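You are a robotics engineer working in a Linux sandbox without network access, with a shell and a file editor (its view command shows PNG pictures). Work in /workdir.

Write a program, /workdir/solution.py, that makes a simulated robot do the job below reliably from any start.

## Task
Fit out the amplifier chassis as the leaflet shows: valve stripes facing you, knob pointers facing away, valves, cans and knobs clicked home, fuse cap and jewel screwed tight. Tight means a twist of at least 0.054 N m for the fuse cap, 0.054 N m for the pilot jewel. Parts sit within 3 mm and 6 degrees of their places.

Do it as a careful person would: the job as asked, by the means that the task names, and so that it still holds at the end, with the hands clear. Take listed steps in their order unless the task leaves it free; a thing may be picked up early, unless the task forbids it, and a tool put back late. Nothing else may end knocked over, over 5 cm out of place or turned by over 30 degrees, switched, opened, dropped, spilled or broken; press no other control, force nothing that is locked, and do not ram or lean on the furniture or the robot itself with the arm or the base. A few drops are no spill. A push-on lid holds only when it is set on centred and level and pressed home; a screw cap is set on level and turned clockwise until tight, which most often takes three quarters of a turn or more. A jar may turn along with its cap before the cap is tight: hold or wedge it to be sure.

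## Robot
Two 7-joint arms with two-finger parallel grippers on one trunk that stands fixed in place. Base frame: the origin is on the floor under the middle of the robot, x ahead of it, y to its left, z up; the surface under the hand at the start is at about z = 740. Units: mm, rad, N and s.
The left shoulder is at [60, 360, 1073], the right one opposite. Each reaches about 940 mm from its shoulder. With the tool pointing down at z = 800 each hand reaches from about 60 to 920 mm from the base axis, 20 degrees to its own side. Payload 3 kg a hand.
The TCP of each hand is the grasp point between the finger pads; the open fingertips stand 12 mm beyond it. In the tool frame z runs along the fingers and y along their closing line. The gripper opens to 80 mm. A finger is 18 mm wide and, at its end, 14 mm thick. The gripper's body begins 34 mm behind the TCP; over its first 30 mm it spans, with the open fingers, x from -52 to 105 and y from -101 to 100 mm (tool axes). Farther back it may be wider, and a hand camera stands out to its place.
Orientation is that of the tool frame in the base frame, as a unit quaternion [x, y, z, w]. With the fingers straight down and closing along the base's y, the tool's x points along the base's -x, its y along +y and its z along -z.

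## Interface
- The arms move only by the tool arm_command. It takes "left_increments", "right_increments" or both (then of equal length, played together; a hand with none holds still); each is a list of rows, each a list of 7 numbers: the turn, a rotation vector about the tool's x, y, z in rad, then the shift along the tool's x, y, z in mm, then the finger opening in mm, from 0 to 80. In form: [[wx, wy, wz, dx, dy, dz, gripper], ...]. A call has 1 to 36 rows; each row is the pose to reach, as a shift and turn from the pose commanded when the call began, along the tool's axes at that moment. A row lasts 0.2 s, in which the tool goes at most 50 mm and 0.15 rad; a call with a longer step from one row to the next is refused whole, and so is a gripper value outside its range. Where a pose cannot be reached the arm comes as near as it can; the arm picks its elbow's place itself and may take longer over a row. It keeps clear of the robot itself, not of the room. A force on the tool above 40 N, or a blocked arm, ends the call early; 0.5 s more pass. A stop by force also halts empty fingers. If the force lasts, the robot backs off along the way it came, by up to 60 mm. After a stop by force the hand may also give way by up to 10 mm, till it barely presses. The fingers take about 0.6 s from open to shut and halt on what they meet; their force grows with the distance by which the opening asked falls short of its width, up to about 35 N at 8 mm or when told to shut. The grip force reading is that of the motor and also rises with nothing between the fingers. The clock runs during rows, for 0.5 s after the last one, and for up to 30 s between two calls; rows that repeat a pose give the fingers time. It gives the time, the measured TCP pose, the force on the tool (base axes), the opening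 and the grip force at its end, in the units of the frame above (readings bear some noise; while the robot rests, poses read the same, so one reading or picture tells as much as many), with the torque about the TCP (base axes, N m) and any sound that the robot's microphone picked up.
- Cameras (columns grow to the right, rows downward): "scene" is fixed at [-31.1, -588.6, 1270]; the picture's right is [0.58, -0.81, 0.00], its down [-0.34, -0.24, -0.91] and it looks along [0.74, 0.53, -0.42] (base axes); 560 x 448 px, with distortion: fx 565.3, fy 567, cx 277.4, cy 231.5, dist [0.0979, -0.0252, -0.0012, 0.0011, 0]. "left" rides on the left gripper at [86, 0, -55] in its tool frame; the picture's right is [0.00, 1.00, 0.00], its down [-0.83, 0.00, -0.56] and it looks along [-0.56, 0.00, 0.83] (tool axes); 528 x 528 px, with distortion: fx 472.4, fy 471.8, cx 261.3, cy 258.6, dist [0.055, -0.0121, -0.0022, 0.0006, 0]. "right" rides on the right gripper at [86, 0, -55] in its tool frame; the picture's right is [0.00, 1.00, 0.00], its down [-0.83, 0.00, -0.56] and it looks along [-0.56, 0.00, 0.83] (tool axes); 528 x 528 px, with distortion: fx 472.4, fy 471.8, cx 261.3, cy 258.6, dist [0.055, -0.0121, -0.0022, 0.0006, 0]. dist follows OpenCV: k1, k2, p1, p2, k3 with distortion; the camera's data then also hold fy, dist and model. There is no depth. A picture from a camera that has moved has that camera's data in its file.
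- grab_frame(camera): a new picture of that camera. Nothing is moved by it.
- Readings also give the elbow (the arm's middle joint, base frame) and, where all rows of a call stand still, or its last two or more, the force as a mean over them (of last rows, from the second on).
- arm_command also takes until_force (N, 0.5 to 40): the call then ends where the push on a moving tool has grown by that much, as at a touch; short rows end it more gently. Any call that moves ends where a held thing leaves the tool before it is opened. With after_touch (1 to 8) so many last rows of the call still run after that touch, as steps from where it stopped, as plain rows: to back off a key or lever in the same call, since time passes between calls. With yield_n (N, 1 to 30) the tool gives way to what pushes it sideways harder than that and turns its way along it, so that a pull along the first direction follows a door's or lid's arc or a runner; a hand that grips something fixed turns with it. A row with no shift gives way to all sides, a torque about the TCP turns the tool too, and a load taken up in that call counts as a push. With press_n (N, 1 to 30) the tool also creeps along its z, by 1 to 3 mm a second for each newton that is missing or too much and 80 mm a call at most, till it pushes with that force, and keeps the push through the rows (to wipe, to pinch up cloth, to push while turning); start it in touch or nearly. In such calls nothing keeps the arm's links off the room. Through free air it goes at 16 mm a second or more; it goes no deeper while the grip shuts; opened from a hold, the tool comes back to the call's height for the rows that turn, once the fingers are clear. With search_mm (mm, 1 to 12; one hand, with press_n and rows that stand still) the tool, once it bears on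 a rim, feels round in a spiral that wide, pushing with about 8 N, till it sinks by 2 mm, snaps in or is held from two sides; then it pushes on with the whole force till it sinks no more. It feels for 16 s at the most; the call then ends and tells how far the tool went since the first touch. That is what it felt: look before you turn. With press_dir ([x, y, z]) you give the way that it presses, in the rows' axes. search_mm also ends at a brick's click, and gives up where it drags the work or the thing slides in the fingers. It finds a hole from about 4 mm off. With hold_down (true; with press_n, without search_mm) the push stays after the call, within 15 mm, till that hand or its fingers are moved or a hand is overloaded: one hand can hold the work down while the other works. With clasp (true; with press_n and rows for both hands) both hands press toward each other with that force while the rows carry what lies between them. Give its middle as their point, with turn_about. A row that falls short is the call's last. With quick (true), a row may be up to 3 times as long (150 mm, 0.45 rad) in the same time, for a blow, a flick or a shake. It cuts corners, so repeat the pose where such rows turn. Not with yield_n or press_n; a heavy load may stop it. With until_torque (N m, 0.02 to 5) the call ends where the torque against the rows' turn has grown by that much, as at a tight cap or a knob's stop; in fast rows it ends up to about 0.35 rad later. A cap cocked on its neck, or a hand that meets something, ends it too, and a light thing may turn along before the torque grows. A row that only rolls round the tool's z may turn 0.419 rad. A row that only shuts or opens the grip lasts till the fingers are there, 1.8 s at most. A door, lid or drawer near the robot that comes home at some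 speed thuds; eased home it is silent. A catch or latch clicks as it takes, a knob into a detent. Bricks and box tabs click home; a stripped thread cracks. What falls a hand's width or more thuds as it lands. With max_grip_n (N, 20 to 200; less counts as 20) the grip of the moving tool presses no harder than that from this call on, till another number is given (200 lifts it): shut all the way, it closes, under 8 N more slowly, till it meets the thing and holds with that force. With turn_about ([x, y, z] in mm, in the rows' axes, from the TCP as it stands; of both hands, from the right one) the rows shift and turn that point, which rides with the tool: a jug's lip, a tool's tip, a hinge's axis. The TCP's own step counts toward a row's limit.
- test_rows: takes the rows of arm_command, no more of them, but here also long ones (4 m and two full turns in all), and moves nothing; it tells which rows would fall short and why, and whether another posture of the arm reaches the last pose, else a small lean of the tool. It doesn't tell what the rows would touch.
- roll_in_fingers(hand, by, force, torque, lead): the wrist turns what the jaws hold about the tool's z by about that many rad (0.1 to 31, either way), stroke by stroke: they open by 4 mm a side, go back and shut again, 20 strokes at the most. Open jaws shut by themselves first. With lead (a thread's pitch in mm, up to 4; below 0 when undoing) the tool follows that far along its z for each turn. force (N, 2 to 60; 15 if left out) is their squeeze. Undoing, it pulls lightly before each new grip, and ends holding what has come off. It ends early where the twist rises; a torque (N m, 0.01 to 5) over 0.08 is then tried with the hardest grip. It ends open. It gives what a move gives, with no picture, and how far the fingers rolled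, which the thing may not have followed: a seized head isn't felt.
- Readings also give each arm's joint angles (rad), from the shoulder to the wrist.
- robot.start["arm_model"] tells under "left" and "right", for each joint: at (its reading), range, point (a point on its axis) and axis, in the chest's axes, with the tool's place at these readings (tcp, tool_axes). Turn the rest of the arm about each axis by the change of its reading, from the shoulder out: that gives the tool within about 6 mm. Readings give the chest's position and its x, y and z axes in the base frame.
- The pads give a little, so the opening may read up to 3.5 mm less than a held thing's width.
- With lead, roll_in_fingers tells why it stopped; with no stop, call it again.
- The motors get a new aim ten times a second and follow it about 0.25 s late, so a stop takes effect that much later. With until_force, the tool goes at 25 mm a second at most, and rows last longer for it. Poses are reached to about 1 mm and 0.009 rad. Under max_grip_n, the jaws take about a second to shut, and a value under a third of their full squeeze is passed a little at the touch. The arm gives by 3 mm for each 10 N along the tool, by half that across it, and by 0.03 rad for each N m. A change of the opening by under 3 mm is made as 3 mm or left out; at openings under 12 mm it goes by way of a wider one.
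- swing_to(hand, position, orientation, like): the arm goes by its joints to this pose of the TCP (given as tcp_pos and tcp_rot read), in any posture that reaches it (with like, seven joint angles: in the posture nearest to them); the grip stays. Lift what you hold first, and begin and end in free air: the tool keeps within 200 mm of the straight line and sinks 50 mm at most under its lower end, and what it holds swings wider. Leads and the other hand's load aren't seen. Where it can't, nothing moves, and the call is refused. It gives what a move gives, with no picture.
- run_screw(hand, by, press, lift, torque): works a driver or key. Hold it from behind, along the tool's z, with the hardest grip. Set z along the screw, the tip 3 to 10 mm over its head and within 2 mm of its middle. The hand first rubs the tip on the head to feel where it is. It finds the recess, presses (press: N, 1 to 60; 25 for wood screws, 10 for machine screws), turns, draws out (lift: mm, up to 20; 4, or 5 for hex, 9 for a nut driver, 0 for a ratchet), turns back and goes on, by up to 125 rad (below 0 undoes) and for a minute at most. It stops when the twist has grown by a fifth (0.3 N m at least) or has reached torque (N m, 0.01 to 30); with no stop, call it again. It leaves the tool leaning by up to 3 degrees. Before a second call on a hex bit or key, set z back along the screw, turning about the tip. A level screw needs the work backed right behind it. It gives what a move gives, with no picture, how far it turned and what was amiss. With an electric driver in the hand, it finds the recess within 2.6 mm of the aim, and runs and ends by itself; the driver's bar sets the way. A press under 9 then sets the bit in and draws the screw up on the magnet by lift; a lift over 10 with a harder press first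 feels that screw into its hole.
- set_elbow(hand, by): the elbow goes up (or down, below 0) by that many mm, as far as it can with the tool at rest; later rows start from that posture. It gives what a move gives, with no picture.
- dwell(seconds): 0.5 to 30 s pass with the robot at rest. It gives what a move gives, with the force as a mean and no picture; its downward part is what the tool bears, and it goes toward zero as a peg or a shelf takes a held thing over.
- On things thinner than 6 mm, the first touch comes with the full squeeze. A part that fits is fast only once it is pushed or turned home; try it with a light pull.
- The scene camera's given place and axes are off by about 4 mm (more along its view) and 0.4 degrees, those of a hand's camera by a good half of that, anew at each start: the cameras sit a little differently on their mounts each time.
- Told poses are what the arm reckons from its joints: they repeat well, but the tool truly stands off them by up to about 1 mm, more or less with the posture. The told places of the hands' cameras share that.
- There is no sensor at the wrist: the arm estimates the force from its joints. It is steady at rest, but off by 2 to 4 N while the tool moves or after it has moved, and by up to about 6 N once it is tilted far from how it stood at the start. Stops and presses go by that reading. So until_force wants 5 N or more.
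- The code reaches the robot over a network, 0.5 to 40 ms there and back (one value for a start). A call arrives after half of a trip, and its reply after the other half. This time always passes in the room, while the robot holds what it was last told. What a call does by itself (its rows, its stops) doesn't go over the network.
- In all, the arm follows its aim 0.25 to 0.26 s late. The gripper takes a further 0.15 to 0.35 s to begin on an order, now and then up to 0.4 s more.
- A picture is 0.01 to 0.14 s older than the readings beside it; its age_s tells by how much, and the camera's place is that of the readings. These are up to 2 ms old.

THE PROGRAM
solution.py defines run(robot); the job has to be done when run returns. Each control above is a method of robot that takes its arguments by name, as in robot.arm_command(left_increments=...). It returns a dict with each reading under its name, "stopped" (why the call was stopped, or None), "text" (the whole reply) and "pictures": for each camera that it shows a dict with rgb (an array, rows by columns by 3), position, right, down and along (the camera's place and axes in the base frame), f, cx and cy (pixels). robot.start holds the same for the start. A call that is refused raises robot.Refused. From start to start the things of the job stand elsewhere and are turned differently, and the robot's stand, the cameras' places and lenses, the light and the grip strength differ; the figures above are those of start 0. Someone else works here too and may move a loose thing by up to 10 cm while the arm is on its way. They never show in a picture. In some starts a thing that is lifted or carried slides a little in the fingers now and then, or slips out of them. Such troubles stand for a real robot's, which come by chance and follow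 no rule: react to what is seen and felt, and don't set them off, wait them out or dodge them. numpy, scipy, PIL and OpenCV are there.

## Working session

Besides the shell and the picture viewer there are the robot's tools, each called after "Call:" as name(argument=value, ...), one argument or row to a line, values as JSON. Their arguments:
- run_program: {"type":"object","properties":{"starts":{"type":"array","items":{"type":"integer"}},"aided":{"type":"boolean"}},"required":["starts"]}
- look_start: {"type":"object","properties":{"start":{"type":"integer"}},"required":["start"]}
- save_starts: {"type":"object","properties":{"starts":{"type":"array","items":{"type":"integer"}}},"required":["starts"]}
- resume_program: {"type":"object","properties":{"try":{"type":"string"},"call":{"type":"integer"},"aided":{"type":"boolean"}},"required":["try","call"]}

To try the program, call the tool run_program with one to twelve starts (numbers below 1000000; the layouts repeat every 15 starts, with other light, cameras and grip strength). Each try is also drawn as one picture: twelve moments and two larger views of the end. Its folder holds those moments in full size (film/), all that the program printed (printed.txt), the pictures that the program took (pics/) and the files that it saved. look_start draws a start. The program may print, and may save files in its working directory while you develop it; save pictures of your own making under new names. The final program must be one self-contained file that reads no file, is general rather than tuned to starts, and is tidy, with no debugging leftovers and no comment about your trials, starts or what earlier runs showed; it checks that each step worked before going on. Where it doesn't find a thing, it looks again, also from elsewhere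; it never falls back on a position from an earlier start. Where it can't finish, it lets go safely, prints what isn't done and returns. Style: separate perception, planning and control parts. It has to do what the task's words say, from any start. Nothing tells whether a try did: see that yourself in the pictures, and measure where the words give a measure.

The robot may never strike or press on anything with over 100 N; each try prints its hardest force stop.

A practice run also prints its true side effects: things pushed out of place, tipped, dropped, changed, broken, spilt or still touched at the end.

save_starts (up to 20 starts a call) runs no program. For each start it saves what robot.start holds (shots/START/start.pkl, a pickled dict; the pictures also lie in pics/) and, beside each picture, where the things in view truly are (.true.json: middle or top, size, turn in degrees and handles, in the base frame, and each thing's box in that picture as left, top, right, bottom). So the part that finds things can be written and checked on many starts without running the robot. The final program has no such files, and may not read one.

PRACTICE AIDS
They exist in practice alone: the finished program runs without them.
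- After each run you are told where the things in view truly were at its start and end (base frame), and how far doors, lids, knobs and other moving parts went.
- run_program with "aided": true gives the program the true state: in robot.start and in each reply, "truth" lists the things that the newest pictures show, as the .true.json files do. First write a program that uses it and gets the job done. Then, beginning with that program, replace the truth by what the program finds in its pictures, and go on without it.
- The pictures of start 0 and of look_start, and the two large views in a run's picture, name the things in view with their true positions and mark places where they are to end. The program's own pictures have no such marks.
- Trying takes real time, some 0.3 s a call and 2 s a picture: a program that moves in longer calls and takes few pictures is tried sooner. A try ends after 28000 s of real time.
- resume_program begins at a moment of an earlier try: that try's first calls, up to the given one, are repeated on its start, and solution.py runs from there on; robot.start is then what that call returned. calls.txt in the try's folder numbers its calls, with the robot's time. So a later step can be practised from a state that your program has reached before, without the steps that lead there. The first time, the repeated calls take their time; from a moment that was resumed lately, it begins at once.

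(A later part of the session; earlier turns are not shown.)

```bash
cd /workdir/dev; cat src/40_planning.py src/50_control.py
```

```text
# =============================================================================
# Planning
# =============================================================================

class Chain:
    """Kinematics of one arm."""

    MARGIN = np.array([0.15, 0.15, 0.15, 0.05, 0.15, 0.12, 0.10])
    STRAIGHT_ELBOW = 0.52

    def __init__(self, model, chest):
        self.home = np.array(model["at"], float)
        self.low, self.high = np.array(model["range"], float).T + [self.MARGIN, -self.MARGIN]
        self.low[3] = self.STRAIGHT_ELBOW
        self.points = apply(chest, np.array(model["point"], float))
        self.axes = unit(np.array(model["axis"], float) @ chest[:3, :3].T)
        self.tool = chest @ frame(rotation(rotation_vector(np.array(model["tool_axes"], float).T)), model["tcp"])

    def forward(self, joints):
        """Tool poses, and a point on and the direction of each joint axis, for rows of joint angles."""
        carried, points, axes = np.eye(4)[None].repeat(len(joints), 0), [], []
        for point, direction, angle in zip(self.points, self.axes, (joints - self.home).T):
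            points.append(apply(carried, point))
            axes.append(carried[:, :3, :3] @ direction)
            turned = rotation(angle[:, None] * direction)
            carried = carried @ frame(turned, point - turned @ point)
        return carried @ self.tool, np.stack(points, 1), np.stack(axes, 1)

    def solve(self, goals, seed, steps=24, rewind=True):
        """Joint angles for tool poses, and which of them are in reach.

        With rewind the wrist may be unwound by a whole turn to stay in its range."""
        joints = np.broadcast_to(seed, (len(goals), 7)).copy()
        for step in range(steps + 1):
            tools, points, axes = self.forward(joints)
            error = np.c_[(origin(goals) - origin(tools)) / 300, rotation_vector(goals @ inverse(tools))]
            if step == steps:
                break
            jacobian = np.concatenate([np.cross(axes, origin(tools)[:, None] - points) / 300, axes], 2)
            span = (2 * joints - self.low - self.high) / (self.high - self.low)
            relax = -0.3 * span ** 5 * [1, 1, 1, 0, 1, 1, 0]
            relax[:, 2] += 0.15 * (0.6 * joints[:, 0] - joints[:, 2])
            relax *= step < steps - 4
            rest = error - np.einsum("nji,nj->ni", jacobian, relax)
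            normal = np.einsum("nji,njk->nik", jacobian, jacobian) + 1e-3 * np.eye(6)
            move = relax + (jacobian @ np.linalg.solve(normal, rest[..., None]))[..., 0]
            joints += move / np.maximum(abs(move).max(1, keepdims=True) / 0.5, 1)
            joints[:, :6] = np.clip(joints[:, :6], self.low[:6], self.high[:6])
        if rewind:
            middle = (self.low[6] + self.high[6]) / 2
            joints[:, 6] = middle + np.radians(wrap(np.degrees(joints[:, 6] - middle)))
        reached = (length(error[:, :3]) < 0.3 / 300) & (length(error[:, 3:]) < 0.004)
        return joints, reached & (joints[:, 6] > self.low[6]) & (joints[:, 6] < self.high[6])

    def strain(self, joints):
        """A cost that grows as joints come near their limits."""
        return np.sum(((2 * joints - self.low - self.high) / (self.high - self.low)) ** 8, -1)

    def links(self, joints):
        """Centres of spheres of LINK_RADIUS that cover the wrist and the forearm."""
        points = self.forward(joints)[1]
        fractions = np.linspace(0, 1, 6)[:, None]
        return points[:, None, 5] + fractions * (points[:, None, 3] - points[:, None, 5])


LINK_RADIUS = 68.0


def hand_points(opening):
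    return np.concatenate([HAND_POINTS] + [s.surface(7) for s in fingers(opening)])


def clearance(poses, points, solids, reach=40.0):
    """For each pose, the least distance (up to reach) of the points that it carries from the solids."""
    return cloud_clearance(apply(poses, points), solids, reach)


def cloud_clearance(clouds, solids, reach=40.0):
    least = np.full(len(clouds), reach)
    if not len(clouds):
        return least
    low, high = clouds.min(1), clouds.max(1)
    for solid in solids:
        extent = abs(solid.pose[:3, :3]) @ solid.half + reach
        near = np.all((low < origin(solid.pose) + extent) & (high > origin(solid.pose) - extent), axis=1)
        if near.any():
            least[near] = np.minimum(least[near], solid.distance(clouds[near]).min(1))
    return least


def travel_paths(chain, start, joints, goal, goal_joints):
    """Ways from start to goal, the shortest first, each as closely spaced poses and joint guesses."""
    direct = max(abs(goal_joints - joints).max() / 0.08, gap(start, goal)[0] / 15, 1)
    fractions = np.linspace(0, 1, int(np.ceil(direct)) + 1)
    guesses = joints + fractions[:, None] * (goal_joints - joints)
    swung = chain.forward(guesses)[0]
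    swung = swung @ blend(inverse(swung[0]) @ start, inverse(swung[-1]) @ goal, fractions)
    straight = frame(swung[:, :3, :3], origin(blend(start, goal, fractions)))
    yield straight, guesses
    yield swung, guesses
    top = max(origin(start)[2], origin(goal)[2])
    for rise, back in ((0, 0), (40, 0), (90, 0), (40, 70), (150, 0), (100, 120), (220, 60)):
        for middle in (straight, swung):
            raised = shift(-back, 0, np.maximum(top + rise - origin(middle)[:, 2], 0)) @ middle
            up = blend(start, raised[0], np.linspace(0, 1, int(gap(start, raised[0])[0] / 15) + 2)[:-1])
            down = blend(raised[-1], goal, np.linspace(0, 1, int(gap(goal, raised[-1])[0] / 15) + 2)[1:])
            yield np.r_[up, raised, down], np.r_[[joints] * len(up), guesses, [goal_joints] * len(down)]


def paced(path, speed, turn_speed):
    """The poses of a path after its first, respaced to one for each row of a command."""
    distances, angles = gap(path[:-1], path[1:])
    clock = np.r_[0, np.cumsum(np.maximum(np.maximum(distances / speed, angles / turn_speed), 1e-6))]
    ticks = np.linspace(0, clock[-1], int(np.ceil(clock[-1])) + 1)[1:]
    index = np.clip(np.searchsorted(clock, ticks) - 1, 0, len(path) - 2)
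    return blend(path[index], path[index + 1], (ticks - clock[index]) / np.diff(clock)[index])


def camera_poses(target, distances, tilts, azimuths, rolls, mount):
    """Tool poses whose camera looks at a target, leaning from the vertical towards the azimuths."""
    distance, tilt, azimuth, roll = grid(distances, tilts, azimuths, rolls)
    lean = turn(Z, azimuth) @ turn(Y, tilt) @ turn(Z, roll - azimuth)
    looking_down = frame_along(-Z, Y, np.zeros(3))
    return shift(*target) @ lean @ shift(z=distance) @ looking_down @ inverse(mount)


def grasp_poses(stations, pitches, rolls):
    """Tool poses in a part's frame, the pads closing across its axis at the given heights.

    At pitch 0 the fingers come from the top, at 90 from the side with the camera towards the
    bottom.  At roll 0 the camera (or the whole hand, when pitched) is on the side of the mark."""
    return shift(z=stations) @ turn(Z, rolls) @ turn(Y, pitches) @ FLIP @ shift(z=-PAD_MIDDLE)


def hand_solids(tool, opening):
    return [solid.at(tool) for solid in HAND_BODY + fingers(opening)]


def link_solids(chain, joints):
    wrist, *_, elbow = chain.links(joints[None])[0]
    half = length(elbow - wrist) / 2 + LINK_RADIUS * 0.8
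    return [Solid(frame_along(elbow - wrist, X, (wrist + elbow) / 2), (LINK_RADIUS, LINK_RADIUS, half), True)]


def arm_solids(arm):
    """What an arm takes up as it stands, with the part that it holds."""
    load = arm.part.solids(arm.aim @ arm.part.grip) if arm.part else []
    return hand_solids(arm.aim, arm.opening) + link_solids(arm.chain, arm.joints) + load


def moving_points(arm):
    """Points of a hand and of the part that it holds, in the tool frame."""
    if arm.part is None:
        return hand_points(arm.jaws)
    return np.r_[hand_points(arm.part.kind.width), apply(arm.part.grip, arm.part.kind.points)]


def postures(arm, goals, obstacles):
    """Joint angles for tool poses, and their cost: infinite if out of reach or if a link would touch."""
    joints, reached = arm.chain.solve(goals, arm.joints)
    if not reached.all():
        second, found = arm.chain.solve(goals[~reached], arm.chain.home)
        joints[~reached], reached[~reached] = second, found
    reached &= cloud_clearance(arm.chain.links(joints), obstacles, LINK_RADIUS + 20) > LINK_RADIUS + 5
    cost = arm.chain.strain(joints) + 0.25 * abs(joints - arm.joints).max(1)
    return joints, np.where(reached, cost, np.inf)


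def plan_travel(arm, goal, goal_joints, obstacles, margin=12.0):
    """A path to the goal that keeps clear of the obstacles, or None."""
    points = moving_points(arm)
    ends = clearance(np.array([arm.aim, goal]), points, obstacles)
    for path, guesses in travel_paths(arm.chain, arm.aim, arm.joints, goal, goal_joints):
        from_ends = np.array([gap(end, path)[0] for end in (arm.aim, goal)])
        wanted = np.minimum(margin, (ends[:, None] - 1.5 + 0.15 * from_ends).min(0))
        if np.any(clearance(path, points, obstacles, margin + 1) < wanted):
            continue
        joints, reached = arm.chain.solve(path, guesses, 12, rewind=False)
        links = cloud_clearance(arm.chain.links(joints), obstacles, LINK_RADIUS + 1)
        if reached[2:].all() and abs(np.diff(joints, axis=0)).max() < 0.45 and links[2:].min(initial=1e3) > LINK_RADIUS - 5:
            return path
    return None


def meeting_poses(holder, guest, visit):
    """Poses for a part at which its holder and the visiting hand both point inwards and down."""
    ways = {holder.side: axis(inverse(holder.part.grip)), guest.side: axis(visit)}
    across = unit(ways["right"] - ways["left"])
    opposed = angle_between(ways["right"], ways["left"]) > 150
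    upright = frame_along(across, X if opposed else ways["right"] + ways["left"], np.zeros(3))
    level = frame_along(Y, -Z, np.zeros(3)) @ inverse(upright)
    pitches = np.arange(0, 360, 60) if opposed else (0, 30, 60)
    x, y, z, yaw, lean, pitch = grid([-110], [-40], (110, 160, 230), (-25, 0, 25), (-25, 0, 25), pitches)
    y = y + 0.5 * origin(holder.base)[1] + 40
    middle = (origin(visit) * Z + origin(inverse(holder.part.grip)) * Z) / 2
    poses = shift(x, y, z) @ turn(Z, yaw) @ turn(X, lean) @ turn(Y, -pitch) @ level @ shift(*-middle)
    return poses, z / 100 + (abs(yaw) + abs(lean)) / 100


def plan_meetings(holder, guest, visit, standoff, opening, obstacles):
    """Pairs of tool poses and joint angles, the best first, for the guest to visit the held part."""
    poses, cost = meeting_poses(holder, guest, visit)
    poses = np.r_[poses, [holder.aim @ holder.part.grip]]
    cost = np.r_[cost, origin(poses[-1])[2] / 100 - 1.5]
    holds, visits = poses @ inverse(holder.part.grip), poses @ visit
    hold_joints, hold_cost = postures(holder, holds, obstacles)
    visit_joints, visit_cost = postures(guest, visits, obstacles)
    wait_joints, wait_cost = postures(guest, visits @ shift(z=-standoff), obstacles)
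    cost = cost + hold_cost + visit_cost + 0.2 * wait_cost + np.where(abs(wait_joints - visit_joints).max(1) > 0.7, np.inf, 0)
    for i in np.argsort(cost)[:np.isfinite(cost).sum()]:
        links = guest.chain.links(visit_joints[i:i + 1])
        if (clearance(holds[i:i + 1], moving_points(holder), obstacles)[0] > 15
                and clearance(visits[i:i + 1], hand_points(opening), obstacles)[0] > 15
                and cloud_clearance(links, link_solids(holder.chain, hold_joints[i]), 200)[0] > LINK_RADIUS + 15):
            yield (holds[i], hold_joints[i]), (visits[i] @ shift(z=-standoff), wait_joints[i])


# =============================================================================
# Control
# =============================================================================

class Trouble(Exception):
    """A step did not work out."""


class Arm:
    """One arm with its gripper and camera."""

    MOST_ROWS = 36

    def __init__(self, robot, side):
        self.robot, self.side, self.reading = robot, side, robot.start
        self.base = np.eye(4)
        self.aim, self.jaws, self.mount = self.pose, WIDE_OPEN, CAMERA
        self.chain, self.part, self.sounds = None, None, []
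        self.reckon_from(np.eye(4))

    def reckon_from(self, place):
        """Makes this pose the origin of all poses that the arm takes and tells."""
        start = self.robot.start
        self.base, self.aim = inverse(place) @ self.base, inverse(place) @ self.aim
        chest = frame(np.array(start["chest axes"], float).T, start["chest position"])
        self.chain = Chain(start["arm_model"][self.side], self.base @ chest)

    def read(self, name):
        return np.array(self.reading[f"{self.side}_{name}"], float)

    @property
    def pose(self):
        return self.base @ frame(Rotation.from_quat(self.read("tcp_rot")).as_matrix(), self.read("tcp_pos"))

    @property
    def joints(self):
        return self.read("joint angles")

    @property
    def opening(self):
        return float(self.read("opening"))

    def rows(self, poses):
        steps = inverse(self.aim) @ poses
        return np.c_[rotation_vector(steps), origin(steps), np.full(len(poses), self.jaws)].tolist()

    def command(self, poses, **options):
        """Sends one row for each pose; tells whether all of them ran."""
        for first in range(0, len(poses), self.MOST_ROWS):
            chunk = poses[first:first + self.MOST_ROWS]
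            self.reading = self.robot.arm_command(**{f"{self.side}_increments": self.rows(chunk)}, **options)
            self.sounds += [line for line in self.reading["text"].splitlines() if line.startswith("heard")]
            self.aim = chunk[-1]
            distance, angle = gap(self.aim, self.pose)
            if self.reading["stopped"] or distance > 12 or angle > 4:
                self.aim = self.pose
                return False
        return True

    def follow(self, path, speed=42.0, turn_speed=7.5, **options):
        return self.command(paced(path, speed, turn_speed), **options)

    def move(self, goal, speed=42.0, turn_speed=7.5, **options):
        return self.follow(np.array([self.aim, goal]), speed, turn_speed, **options)

    def set_jaws(self, opening, **options):
        self.jaws = float(opening)
        self.command(self.aim[None], **options)

    def picture(self):
        return self.robot.grab_frame(camera=self.side)["pictures"][self.side]
```

```bash
cd /workdir/dev; cat ds.py rec.py t_label.py t_show.py debug.py build.py exp1.py
```

```text
from lib import *; from rec import *
def dataset(st):
    d=pickle.load(open(f'/workdir/tmp/set{st}.pkl','rb')); C=np.eye(4); V=[]
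    for t in d['truth']: t['c']=apply(inverse(d['left']['C']),np.array(t['centre']))
    for side in ('right','left'):
        fix=C@inverse(d[side]['C'])
        for s in d[side]['shots']:
            T=fix@s['tool']
            v=View(s['pic'],T,d[side]['mount'],[f.at(T) for f in fingers(80)]+[c.at(C) for c in CHASSIS]); v.side=side; v.close=origin(T)[2]<950; v.file=s['file']
            V.append(v)
    return C,V,d['truth']
def ortho(v,C,x0,x1,y0,y1,z,step=1,img=None):
    xs=np.arange(x1,x0,-step);ys=np.arange(y1,y0,-step)
    P=apply(C,np.stack(grid(xs,ys,[z]),-1)).reshape(len(xs),len(ys),3)
    return lookup(v.rgb if img is None else img,v.project(P)),v.shows(P),P
def mosaic(V,C,z=-37,step=1,box=(-260,260,-480,560)):
    best=None
    for v in V:
        im,ok,P=ortho(v,C,*box,z,step); d=np.where(ok,length(P[...,:2]-v.eye[:2]),1e4)
        if best is None: best=np.full(d.shape,1e3); out=np.zeros_like(im)
        m=d<best; out[m]=im[m]; best[m]=d[m]
    return out
KN={k.name:k for k in KINDS}
def overlay(v,kind,pose,size=200,half=None,col=(0,255,0)):
    c=v.project(apply(pose,kind.middle)); h=(half or kind.length/2+12)*v.focal[0]/length(apply(pose,kind.middle)-v.eye); sc=size/2/h
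    M=np.array([[sc,0,size/2-sc*c[0]],[0,sc,size/2-sc*c[1]]])
    im=cv2.warpAffine((255*(np.clip(np.float32(v.rgb),0,255)/255)**0.7).astype(np.uint8),M,(size,size),flags=cv2.INTER_CUBIC)
    P=apply(pose,contour(kind,apply(inverse(pose),v.eye))[0]); ok=v.shows(P)
    for u,o in zip(v.project(P)@M[:,:2].T+M[:,2],ok):
        if o and 0<=u[0]<size-1 and 0<=u[1]<size-1: im[int(u[1]+.5),int(u[0]+.5)]=col
    u=v.project(apply(pose,Z*kind.length))@M[:,:2].T+M[:,2]; cv2.circle(im,(int(u[0]),int(u[1])),3,(255,0,255),1)
    return im
def bestview(V,p): return min(V,key=lambda v:length(v.eye[:2]-p[:2])+1e3*(~v.shows(p+circle(25,np.arange(0,360,90)))).sum())
import pickle,glob,cv2,numpy as np,os,re
np.set_printoptions(precision=2,suppress=True,linewidth=200)
def records(d):
    out=[];f=open(d+'/rec.pkl','rb')
    while True:
        try: out.append(pickle.load(f))
        except Exception: return out
def shots(d,load=True):
    """every grabbed picture: dict(pic, cam, reading, truth, file)"""
    files=[f for f in sorted(glob.glob(d+'/pics/*.png'),key=lambda f:int(os.path.basename(f).split('_')[0])) if not os.path.basename(f).startswith('000_')]
    out=[];last=None;n=0
    for name,kw,r in records(d):
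        if 'refused' in r: continue
        if name!='start': n+=1
        if name=='grab_frame':
            c=kw['camera']; f=files[len(out)]; assert c in f,(f,c)
            p=dict(r['pictures'][c])
            if load: p['rgb']=cv2.imread(f)[:,:,::-1].copy()
            out.append(dict(pic=p,cam=c,reading=last,truth=r.get('truth'),file=f,n=n))
        elif 'clock' in r: last=r
    return out
def tcp(r,side):
    from scipy.spatial.transform import Rotation
    T=np.eye(4);T[:3,:3]=Rotation.from_quat(r[side+'_tcp_rot']).as_matrix();T[:3,3]=r[side+'_tcp_pos'];return T
def told(p):
    R=np.c_[p['right'],p['down'],p['along']];u,_,v=np.linalg.svd(R);T=np.eye(4);T[:3,:3]=u@v;T[:3,3]=p['position'];return T
def save(f,rgb): cv2.imwrite(f,np.ascontiguousarray(np.clip(rgb,0,255).astype(np.uint8)[:,:,::-1]))
def tile(ims,cols):
    H=max(i.shape[0] for i in ims);W=max(i.shape[1] for i in ims)
    ims=[cv2.copyMakeBorder(np.clip(i,0,255).astype(np.uint8),0,H-i.shape[0],0,W-i.shape[1],0) for i in ims]
    while len(ims)%cols: ims.append(np.zeros_like(ims[0]))
    return np.vstack([np.hstack(ims[i:i+cols]) for i in range(0,len(ims),cols)])
from ds import *
import sys,time
def label(st):
    C,V,T=dataset(st); V=[v for v in V if not v.close]; out=[]
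    for t in T:
        k=KN.get(t['name'])
        if not k: continue
        vs=sorted([v for v in V if v.shows(t['c'][None])[0]],key=lambda v:length(v.eye-t['c']))[:3]
        if not vs: print('unseen',st,t['name'],t['c']); continue
        dirs=[Z] if t['tilt']<3 else [circle(np.sin(np.radians(t['tilt'])),a)+Z*np.cos(np.radians(t['tilt'])) for a in np.arange(0,360,12.)]
        res=[]
        for d in dirs:
            p=frame_along(d,Z+X*0.01,t['c']-d*k.length/2)
            res.append(fit_edges(k,p,vs[:2],near_to(p,k,np.array([1,1,1.]),8),spans=(3.5,1.5)))
        p=max(res,key=lambda r:r[1])[0]; p=shift(*(t['c']-apply(p,k.middle)))@p
        p,s=fit_edges(k,p,vs,near_to(p,k,np.array([3,3,1.5]),6))
        out.append((k.name,p,s,t,len(vs)))
    return out
if __name__=='__main__':
  for st in map(int,sys.argv[1:]): pickle.dump(label(st),open(f'../tmp/lab{st}.pkl','wb'))
from ds import *
ims={}
for st in range(12):
    C,V,T=dataset(st); V=[v for v in V if not v.close]
    for name,p,s,t,n in pickle.load(open(f'../tmp/lab{st}.pkl','rb')):
        k=KN[name]; im=overlay(bestview(V,t['c']),k,p,150); e=apply(p,k.middle)-t['c']
        cv2.putText(im,'%d %.2f n%d'%(st,s,n),(2,11),0,0.4,(255,255,0)); cv2.putText(im,'%.1f %.1f %.1f'%tuple(e),(2,145),0,0.4,(255,255,0)); ims.setdefault(name,[]).append(im)
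print({k:len(v) for k,v in ims.items()})
save('../tmp/m.png',tile(ims['power valve']+ims['preamp valve']+ims['rectifier valve']+ims['screening can']+ims['pilot jewel']+ims['fuse cap']+ims['pointer knob'][:30]+ims['mains fuse'][:5],13))

# ---------------------------------------------------------------- development only
import builtins as _b, pickle as _pk, time as _time, traceback as _tb
np.set_printoptions(precision=1,suppress=True,linewidth=200)
_logf=None
def print(*a,**k):
    global _logf
    if _logf is None: _logf=open('log.txt','w')
    _b.print('[%d %.0f]'%(_Rec.n,_Rec.clock),*a,**k,file=_logf,flush=True)
class _Rec:
    n=0; clock=0; truth=None
    def __init__(s,r):
        s._r=r; s.start=r.start; s.Refused=r.Refused; s.f=open('rec.pkl','wb'); s._put('start',{},r.start)
    def _put(s,name,kw,r):
        d={k:v for k,v in r.items() if k!='pictures'}
        d['pictures']={c:{k:v for k,v in p.items() if k!='rgb'} for c,p in (r.get('pictures') or {}).items()}
        _pk.dump((name,kw,d),s.f); s.f.flush()
        if r.get('truth'): _Rec.truth=r['truth']
        _Rec.clock=r.get('clock',_Rec.clock)
    def __getattr__(s,name):
        def call(**kw):
            try: r=getattr(s._r,name)(**kw)
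            except s._r.Refused as e:
                print('REFUSED',name,e); _pk.dump((name,kw,{'refused':str(e)}),s.f); raise
            _Rec.n+=1; s._put(name,kw,r)
            ex=[l for l in r['text'].split('\n') if l and not l.startswith(('left_','right_','chest','clock','left joints','right joints','taken','every row'))]
            if ex: print('   >>',name,[e[:160] for e in ex])
            return r
        return call
_run=run
def run(robot):
    t=_time.time()
    try: _run(_Rec(robot))
    except Exception:
        print(_tb.format_exc()); _b.print(_tb.format_exc()[-600:])
    print('real %.0f cpu %.0f'%(_time.time()-t,_time.process_time()))
import sys,glob
# build.py [final | extra files...]  -> solution.py ; always writes dev/lib.py (importable)
src=''.join(open(f).read() for f in sorted(glob.glob('/workdir/dev/src/*.py')))
open('/workdir/dev/lib.py','w').write(src)
a=sys.argv[1:]
if a==['lib']: sys.exit()
if a!=['final']:
    src+=''.join('\n'+open(f).read() for f in a)+open('/workdir/dev/debug.py').read()
open('/workdir/solution.py','w').write(src.rstrip()+'\n')
compile(src,'s','exec'); print(len(src.splitlines()),'lines')
def go(arm,goals,solids,costs=0):
    q,ok=arm.chain.solve(goals,arm.joints)
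    cost=abs(q-arm.joints).max(1)*0.5+arm.chain.strain(q)+costs+1e3*~ok
    cost+=1e3*(clearance(goals,hand_points(80),solids)<15)
    for i in np.argsort(cost)[:5]:
        if cost[i]>500: break
        for path,guess in travel_paths(arm.chain,arm.aim,arm.joints,goals[i],q[i]):
            qq,good=arm.chain.solve(path,guess,12,False)
            if good[1:].all() and clearance(path,hand_points(80),solids).min()>10:
                r=arm.follow(path)
                print(arm.side,'ok' if r else 'SHORT',origin(arm.pose),np.round(gap(arm.aim,arm.pose),2),'q',np.round(q[i],2).tolist(),'dq',np.round(arm.joints-q[i],2).tolist())
                return r
    print('no way'); return False
def run(robot):
    A={s:Arm(robot,s) for s in ('left','right')}
    t=[t for t in robot.start['truth'] if t['name']=='amplifier chassis'][0]
    C=shift(t['centre'][0]+2,t['centre'][1],805)@turn(Z,t['yaw']+90)
    solids=[s.at(C) for s in CHASSIS+[LEAFLET]]+[Solid.box((0,-2000,0),(2000,2000,860))]
    park={'left':shift(380,560,1050)@turn(Y,180),'right':shift(380,-480,1050)@turn(Y,180)}
    go(A['left'],park['left'][None],solids)
    for side,sg in (('right',-1),('left',1)):
        a=A[side]
        if side=='right':
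            if go(a,camera_poses((610,60,805),[450],[20],[180,210],[0],CAMERA),solids): a.picture()
        for tilt,az,roll in ((34,180,0),(34,180+50,50),(34,180-50,-50),(8,180,0),(25,180-sg*90,-sg*90),(12,180-sg*20,180),(48,180-sg*20,-sg*20)):
            g=camera_poses(apply(C,np.array([30.,20,14])),[270],[tilt],[az],[roll],CAMERA)
            g=np.concatenate([turn(Z,0)@g,camera_poses(apply(C,np.array([30.,20,14])),[290],[tilt+10],[az-sg*15],[roll-sg*15],CAMERA)])
            if go(a,g,solids,np.array([0,5])): a.picture()
        pts={'right':[(-160,-90),(-110,-310),(0,-340),(110,-310)],'left':[(-160,110),(-110,350),(10,380),(120,320)]}[side]
        for x,y in pts:
            g=camera_poses(apply(C,np.array([x,y,MAT_LEVEL])),[370],[0],[0],np.arange(0,360,30),CAMERA)
            if go(a,g,solids): a.picture()
        T=[t for t in _Rec.truth if 'chassis' not in t['name']]
        for t in T[:3]:
            g=shift(*t['centre'])@shift(z=70)@turn(Z,np.array([0,-30,30]))@turn(Y,180)
            if go(a,g,solids[:-1],np.array([0,1,1])): a.picture()
        go(a,park[side][None],solids[:-1])
```

```bash
cd /workdir/dev; sed -i 's/origin(T)\[2\]<950/origin(T)[2]<150/' ds.py; python3 build.py lib; export OMP_NUM_THREADS=1; time (python3 t_label.py 0 1 2 3 4 5 & python3 t_label.py 6 7 8 9 10 11; wait); python3 t_show.py
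```

```text
unseen 9 pointer knob [-185.56 -101.02  -55.59]
{'mains fuse': 12, 'power valve': 48, 'preamp valve': 24, 'rectifier valve': 12, 'screening can': 24, 'pointer knob': 47, 'fuse cap': 12, 'pilot jewel': 8}
real	0m32.049s
user	1m2.518s
sys	0m0.722s
```

View /workdir/tmp/m.png

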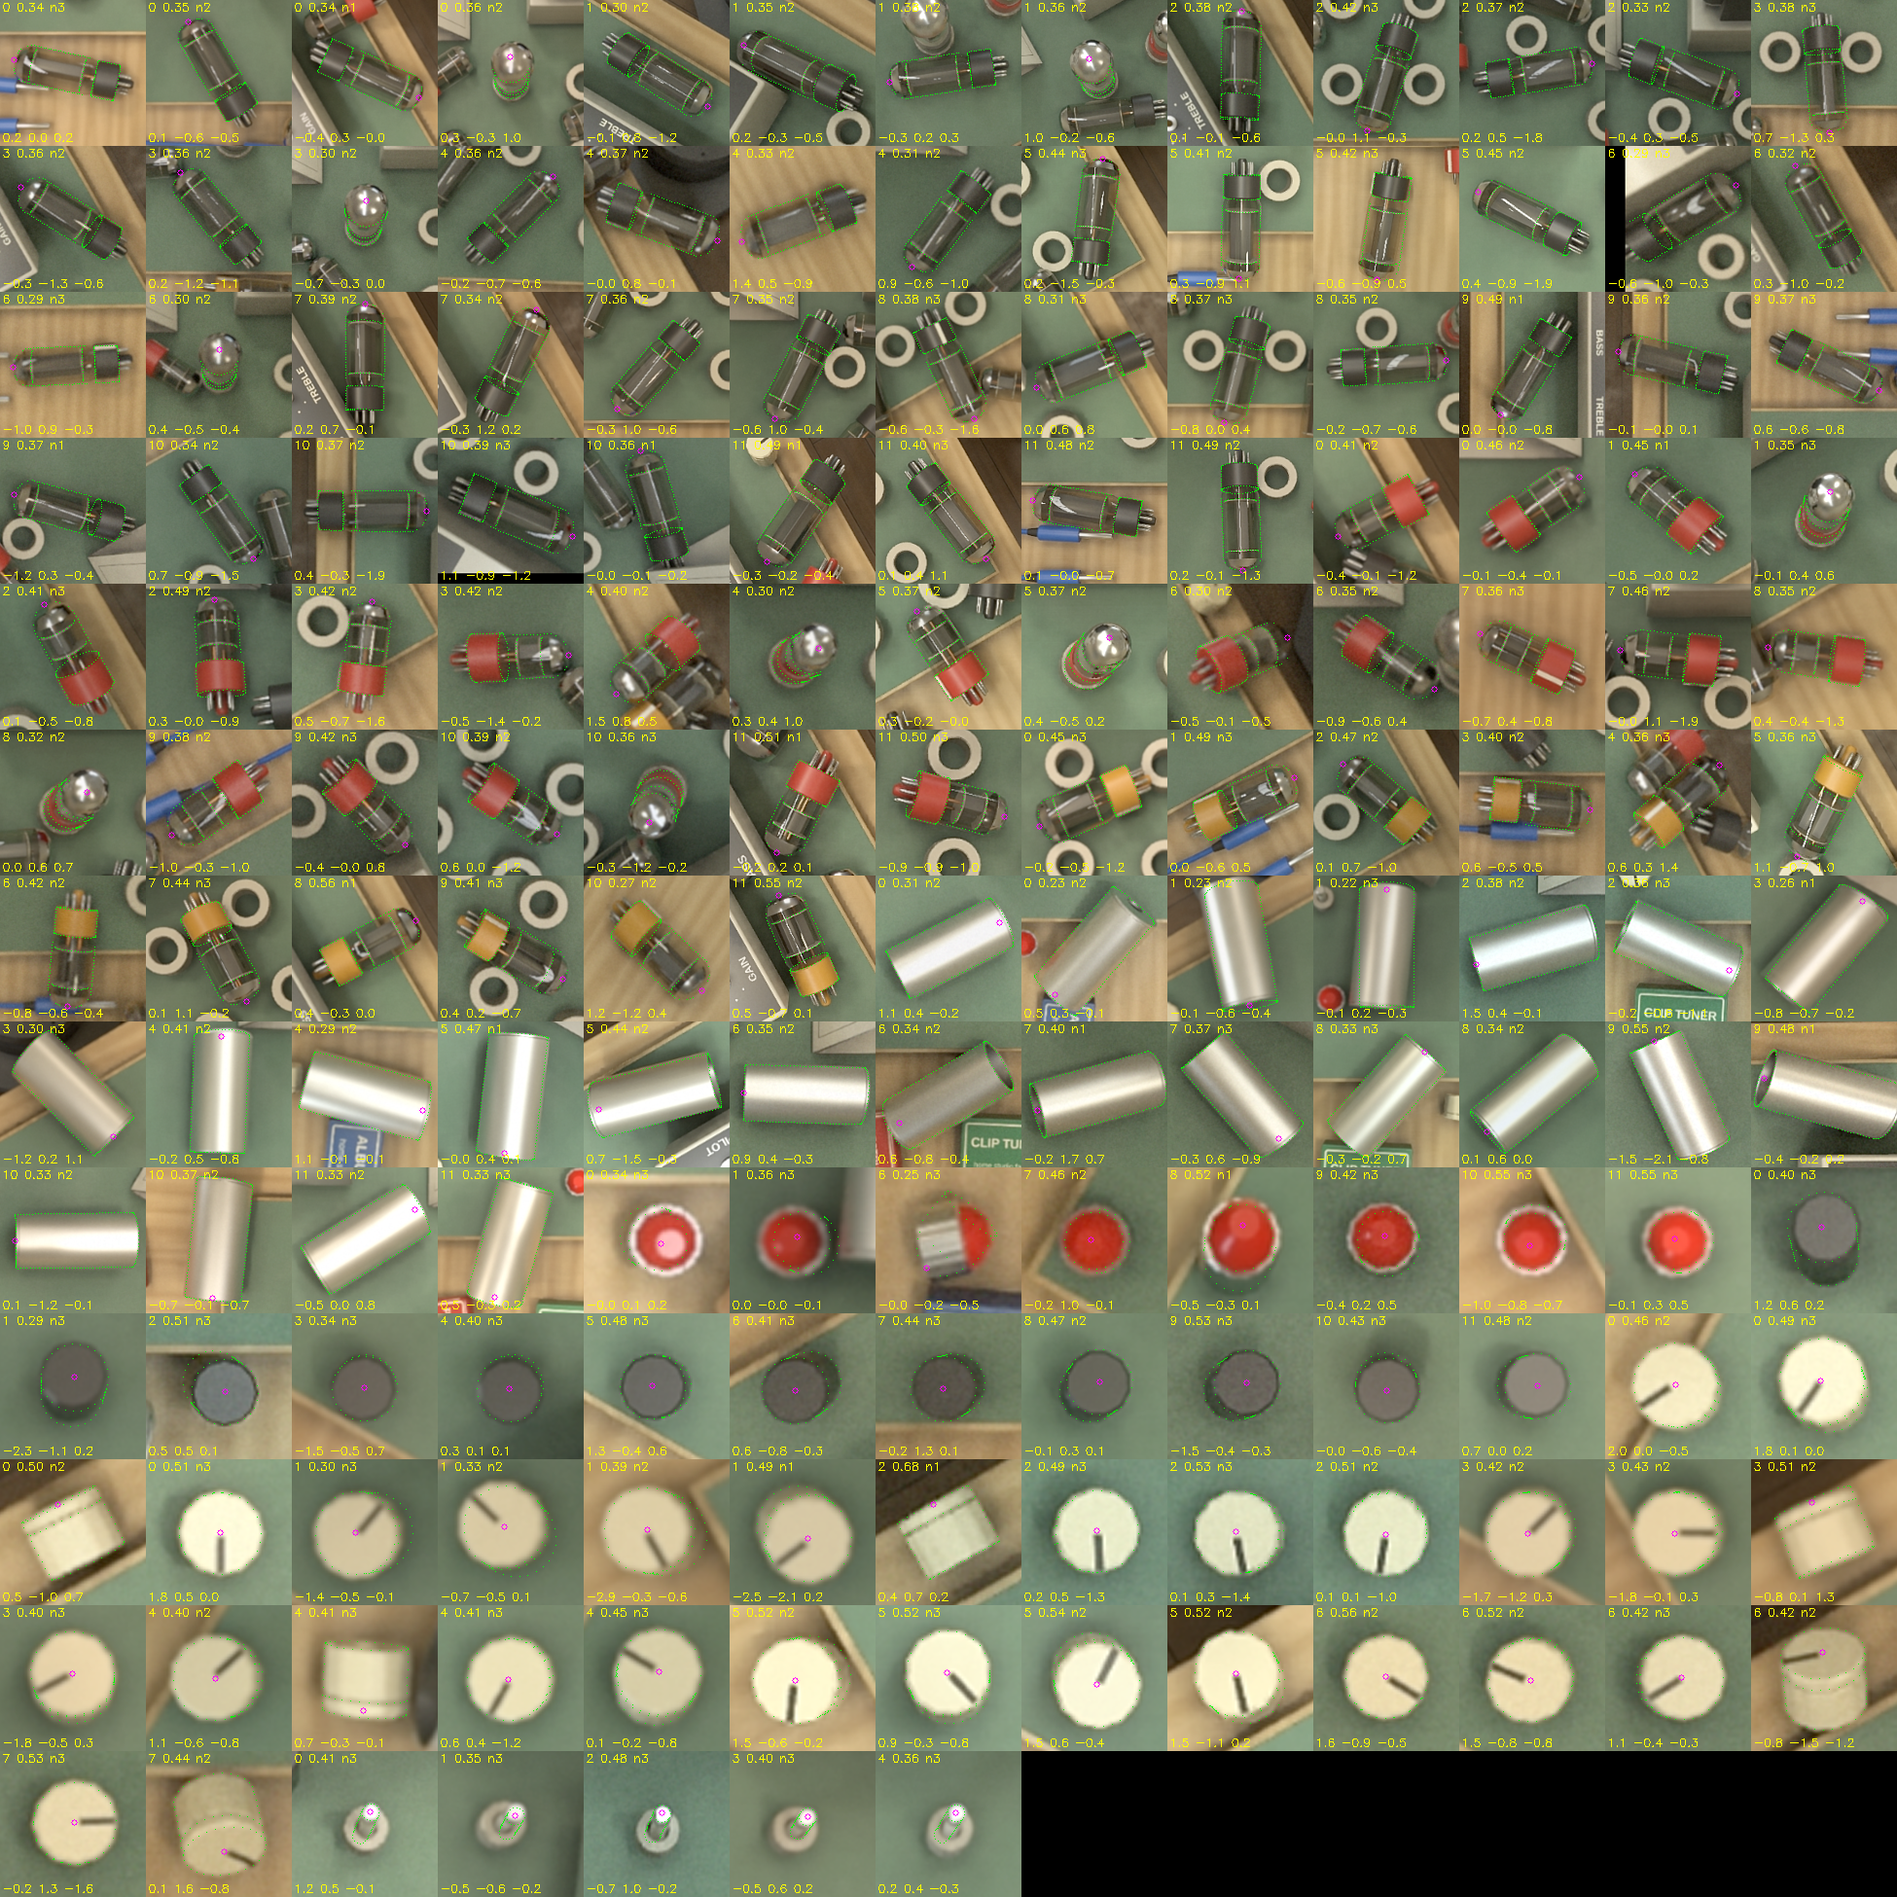

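```bash
cd /workdir/dev; cat mkset.py; cat layouts.py; python3 layouts.py | cut -c1-420 | head -60
```

```text
from lib import *; from rec import *
import sys
for d in sys.argv[1:]:
    st=int(d.split('start')[-1]); S=shots(d)
    v=View(S[0]['pic'],tcp(S[0]['reading'],'right'),CAMERA); C=find_chassis(v,(610,60))
    truth={}
    for s in S[:20]:
        for t in s['truth'] or []: 
            if not any(k[0]==t['name'] and length(np.array(k[1])-t['centre'])<8 for k in truth): truth[t['name'],tuple(t['centre'])]=t
    out={'truth':list(truth.values())}
    for side in ('right','left'):
        L=[s for s in S if s['cam']==side]; k=8 if side=='right' else 7
        mk=lambda s,m:(lambda T:View(s['pic'],T,m,[f.at(T) for f in fingers(80)]+[c.at(C) for c in CHASSIS[1:]]))(tcp(s['reading'],side))
        m,Cs=calibrate([mk(s,CAMERA) for s in L[:k]],C)
        tr=[t for t in S[0]['truth'] if 'chassis' in t['name']][0]
        print(st,side,origin(Cs)-tr['centre']-[2,0,-6],round(heading(Cs),2),end=' | ')
        out[side]=dict(mount=m,C=Cs,shots=[dict(pic=s['pic'],tool=tcp(s['reading'],side),file=s['file']) for s in L[k:]],cal=[dict(pic=s['pic'],tool=tcp(s['reading'],side),file=s['file']) for s in L[:k]])
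    print()
    pickle.dump(out,open(f'../tmp/set{st}.pkl','wb'))
import json,glob,numpy as np
for s in range(15):
    T={}
    for f in glob.glob(f'shots/{s}/pics/*.true.json'):
        for t in json.load(open(f))['things']:
            T[(t['name'],tuple(t['centre']))]=t
    C=[t for t in T.values() if t['name']=='amplifier chassis'][0]
    c=np.array(C['centre'])*[1,1,0]+[2,0,0]
    print('S',s,'chassis',c[:2],C['yaw'], len(T))
    print('   '+'; '.join('%s(%d,%d,%d y%d t%d)'%(t['name'].split()[0][:4]+t['name'].split()[-1][:1],*(np.array(t['centre'])-c),t['yaw'],t['tilt']) for t in sorted(T.values(),key=lambda t:t['name']) if t is not C))Traceback (most recent call last):
  File "/workdir/dev/layouts.py", line 7, in <module>
    C=[t for t in T.values() if t['name']=='amplifier chassis'][0]
      ~~~~~~~~~~~~~~~~~~~~~~~~~~~~~~~~~~~~~~~~~~~~~~~~~~~~~~~~~^^^
IndexError: list index out of range
```

```bash
cd /workdir; python3 dev/layouts.py | cut -c1-700
```

```text
S 0 chassis [650.  25.] -90.0 16
   fusec(-4,-221,764 y97 t0); mainf(31,-245,768 y-90 t0); poink(-168,-302,761 y154 t0); poink(-34,-271,761 y145 t0); poink(-185,-142,751 y86 t86); poink(3,-344,761 y179 t0); powev(44,414,756 y82 t91); powev(152,350,768 y30 t90); powev(-151,148,768 y-144 t90); powev(114,255,807 y-96 t0); preav(-163,91,768 y78 t94); preav(187,250,767 y-66 t92); rectv(23,285,769 y-58 t92); screc(136,-284,772 y56 t90); screc(122,-395,769 y-90 t78)
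S 1 chassis [504. -21.] -91.0 16
   fusec(-31,-263,764 y-1 t0); mainf(27,-245,768 y-91 t0); poink(70,-352,761 y-10 t0); poink(-149,-340,761 y105 t0); poink(-172,-391,749 y-91 t0); poink(197,-351,761 y157 t0); powev(-145,36,768 y180 t90); powev(-120,202,768 y3 t91); powev(123,289,768 y65 t91); powev(118,253,807 y-98 t0); preav(227,317,768 y30 t94); preav(46,254,793 y-79 t0); rectv(100,398,756 y88 t92); screc(86,-258,772 y-100 t90); screc(-167,-266,772 y19 t90)
S 2 chassis [600.  75.] -90.0 16
   fusec(52,-391,752 y179 t0); mainf(31,-245,768 y-90 t0); poink(-191,-121,751 y-95 t86); poink(-90,-282,761 y-146 t0); poink(-50,-339,761 y-169 t0); poink(-109,-347,761 y-159 t0); powev(-136,24,768 y-32 t91); powev(3,320,768 y163 t90); powev(109,288,768 y-81 t90); powev(107,217,768 y-112 t91); preav(-162,226,768 y-11 t94); preav(183,260,768 y-6 t94); rectv(-142,340,768 y19 t90); screc(149,-254,772 y38 t90); screc(-17,-396,768 y-64 t101)
S 3 chassis [550. 125.] -90.0 16
   fusec(9,-363,764 y-156 t0); mainf(31,-245,768 y-90 t0); poink(115,-366,761 y-15 t0); poink(-128,-365,761 y-31 t0); poink(-191,-29,751 y78 t86); poink(-31,-286,761 y147 t0); powev(2,349,768 y-175 t90); powev(-145,180,768 y28 t90); powev(127,328,768 y41 t90); powev(114,255,807 y-96 t0); preav(-115,366,768 y-55 t92); preav(200,278,767 y-96 t92); rectv(100,399,756 y89 t92); screc(204,-268,772 y109 t90); screc(-168,-258,772 y5 t90)
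S 4 chassis [612.  36.] -92.0 16
   fusec(-140,-105,764 y78 t0); mainf(22,-246,768 y-92 t0); poink(-171,-335,761 y-18 t0); poink(38,-418,751 y-7 t86); poink(-43,-347,761 y151 t0); poink(-150,-237,761 y90 t0); powev(132,317,768 y-46 t90); powev(-208,275,756 y-140 t90); powev(-84,503,756 y80 t90); powev(177,264,768 y139 t91); preav(-182,183,762 y79 t73); preav(51,254,793 y-80 t0); rectv(-171,216,766 y112 t108); screc(134,-269,772 y116 t90); screc(96,-427,761 y-105 t90)
S 5 chassis [550. 125.] -90.0 16
   fusec(-29,-362,764 y66 t0); mainf(31,-245,768 y-90 t0); poink(-140,-395,749 y-126 t0); poink(-40,-284,761 y-107 t0); poink(176,-353,761 y4 t0); poink(-188,-318,749 y-107 t0); powev(-148,325,768 y-36 t90); powev(75,364,768 y179 t91); powev(-14,443,756 y-10 t90); powev(194,281,768 y64 t91); preav(-79,376,767 y-177 t90); preav(42,255,793 y-78 t0); rectv(-149,211,768 y123 t92); screc(201,-275,772 y136 t90); screc(-140,-177,772 y-132 t90)
S 6 chassis [550.  25.] -90.0 16
   fusec(-157,-175,764 y-156 t0); mainf(31,-245,768 y-90 t0); piloj(90,-420,750 y-78 t90); poink(-120,-297,761 y-92 t0); poink(-132,-349,761 y98 t0); poink(41,-338,761 y122 t0); poink(-185,-27,754 y162 t42); powev(-154,169,768 y-1 t90); powev(9,429,756 y-85 t90); powev(114,255,807 y-96 t0); preav(-181,24,764 y136 t115); preav(167,249,768 y-154 t92); rectv(102,373,768 y172 t91); screc(147,-244,772 y-3 t90); screc(-58,-409,765 y-63 t97)
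S 7 chassis [600.  75.] -90.0 16
   fusec(-52,-363,764 y11 t0); mainf(31,-245,768 y-90 t0); poink(20,-332,761 y-88 t0); poink(133,-393,754 y-133 t39); poink(-149,-230,761 y23 t0); poink(75,-300,761 y-65 t0); powev(-136,42,768 y-33 t91); powev(-151,185,768 y-57 t91); powev(107,326,768 y137 t91); powev(151,254,768 y153 t90); preav(-1,446,756 y-114 t93); preav(77,225,768 y73 t93); rectv(-68,275,768 y173 t91); screc(194,-276,772 y35 t90); screc(-45,-258,772 y-39 t90)
S 8 chassis [650.  75.] -90.0 16
   fusec(-99,-258,764 y-134 t0); mainf(31,-245,768 y-90 t0); poink(-183,-238,751 y-91 t86); poink(-138,-361,761 y-40 t0); poink(-32,-307,761 y-122 t0); poink(56,-400,751 y-97 t86); powev(-63,369,768 y-6 t91); powev(-157,216,768 y83 t89); powev(10,343,768 y-14 t90); powev(105,288,768 y-86 t90); preav(-109,419,756 y61 t92); preav(42,255,793 y-78 t0); rectv(-153,68,768 y-92 t90); screc(173,-271,772 y-156 t90); screc(0,-387,772 y138 t90)
S 9 chassis [550. 175.] -90.0 16
   fusec(-5,-276,764 y21 t0); mainf(31,-245,768 y-90 t0); poink(-185,-317,754 y-16 t40); poink(-186,-101,749 y68 t0); poink(-22,-366,761 y-51 t0); poink(60,-394,749 y31 t0); powev(-144,76,768 y-32 t91); powev(-159,205,768 y-105 t91); powev(55,418,756 y64 t90); powev(164,254,768 y-137 t91); preav(154,406,756 y-75 t94); preav(83,238,767 y4 t92); rectv(-35,288,768 y-91 t90); screc(174,-291,772 y-67 t90); screc(-145,-181,772 y107 t90)
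S 10 chassis [551. 138.] -91.0 16
   fusec(-85,-299,764 y83 t0); mainf(29,-245,768 y-91 t0); poink(-36,-298,761 y-105 t0); poink(-162,-2,761 y110 t0); poink(-137,49,761 y10 t0); poink(-148,-134,761 y97 t0); powev(157,307,768 y2 t91); powev(-158,211,768 y92 t89); powev(-31,219,768 y-82 t90); powev(192,252,768 y163 t91); preav(-59,301,768 y76 t94); preav(45,255,793 y-79 t0); rectv(-130,475,756 y-106 t90); screc(134,-269,772 y-162 t90); screc(-139,-376,772 y-94 t90)
S 11 chassis [650.  75.] -90.0 16
   fusec(156,-307,764 y-58 t0); mainf(31,-245,768 y-90 t0); poink(149,-395,751 y4 t86); poink(-167,-62,761 y99 t0); poink(-149,-219,761 y76 t0); poink(-193,-354,751 y-10 t86); powev(-171,3,768 y117 t89); powev(-157,309,768 y-172 t91); powev(81,402,756 y81 t90); powev(145,285,768 y-177 t90); preav(-141,73,768 y114 t94); preav(46,289,768 y-114 t93); rectv(-130,168,768 y-7 t92); screc(108,-239,772 y-160 t90); screc(-68,-378,772 y-141 t90)
S 12 chassis [700. -25.] -90.0 16
   mainf(31,-245,768 y-90 t0); piloj(-57,-344,762 y-89 t0); poink(-199,-232,751 y-92 t90); poink(-153,-98,761 y-159 t0); poink(-166,-319,761 y-118 t0); poink(-130,-360,761 y7 t0); powev(106,367,768 y-65 t90); powev(173,327,768 y51 t90); powev(64,301,768 y-69 t90); powev(114,255,807 y-96 t0); preav(-28,295,768 y87 t94); preav(42,255,793 y-78 t0); rectv(-171,104,767 y114 t88); screc(88,-271,772 y133 t90); screc(185,-401,768 y-90 t79)
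S 13 chassis [500. -25.] -90.0 16
   fusec(78,-348,764 y-13 t0); mainf(31,-245,768 y-90 t0); poink(-77,-395,751 y7 t90); poink(-136,-66,761 y21 t0); poink(-135,16,761 y-90 t0); poink(-82,-296,761 y-64 t0); powev(124,400,756 y97 t91); powev(116,354,768 y-69 t91); powev(-183,409,756 y147 t91); powev(177,283,768 y27 t90); preav(50,388,765 y112 t113); preav(90,276,768 y-39 t90); rectv(-156,151,768 y-121 t92); screc(83,-275,772 y52 t90); screc(152,-374,772 y-115 t90)
S 14 chassis [500. -25.] -90.0 16
   fusec(-127,-205,764 y-3 t0); mainf(31,-245,768 y-90 t0); poink(23,-283,761 y-41 t0); poink(163,-349,761 y-108 t0); poink(-95,-362,761 y85 t0); poink(-185,-372,754 y-122 t39); powev(-151,-54,768 y-65 t90); powev(-91,453,756 y138 t90); powev(-153,346,768 y-70 t90); powev(181,294,768 y22 t90); preav(119,346,767 y-18 t92); preav(42,255,793 y-78 t0); rectv(-164,68,768 y-83 t91); screc(120,-275,772 y-153 t90); screc(133,-417,760 y-93 t90)
```

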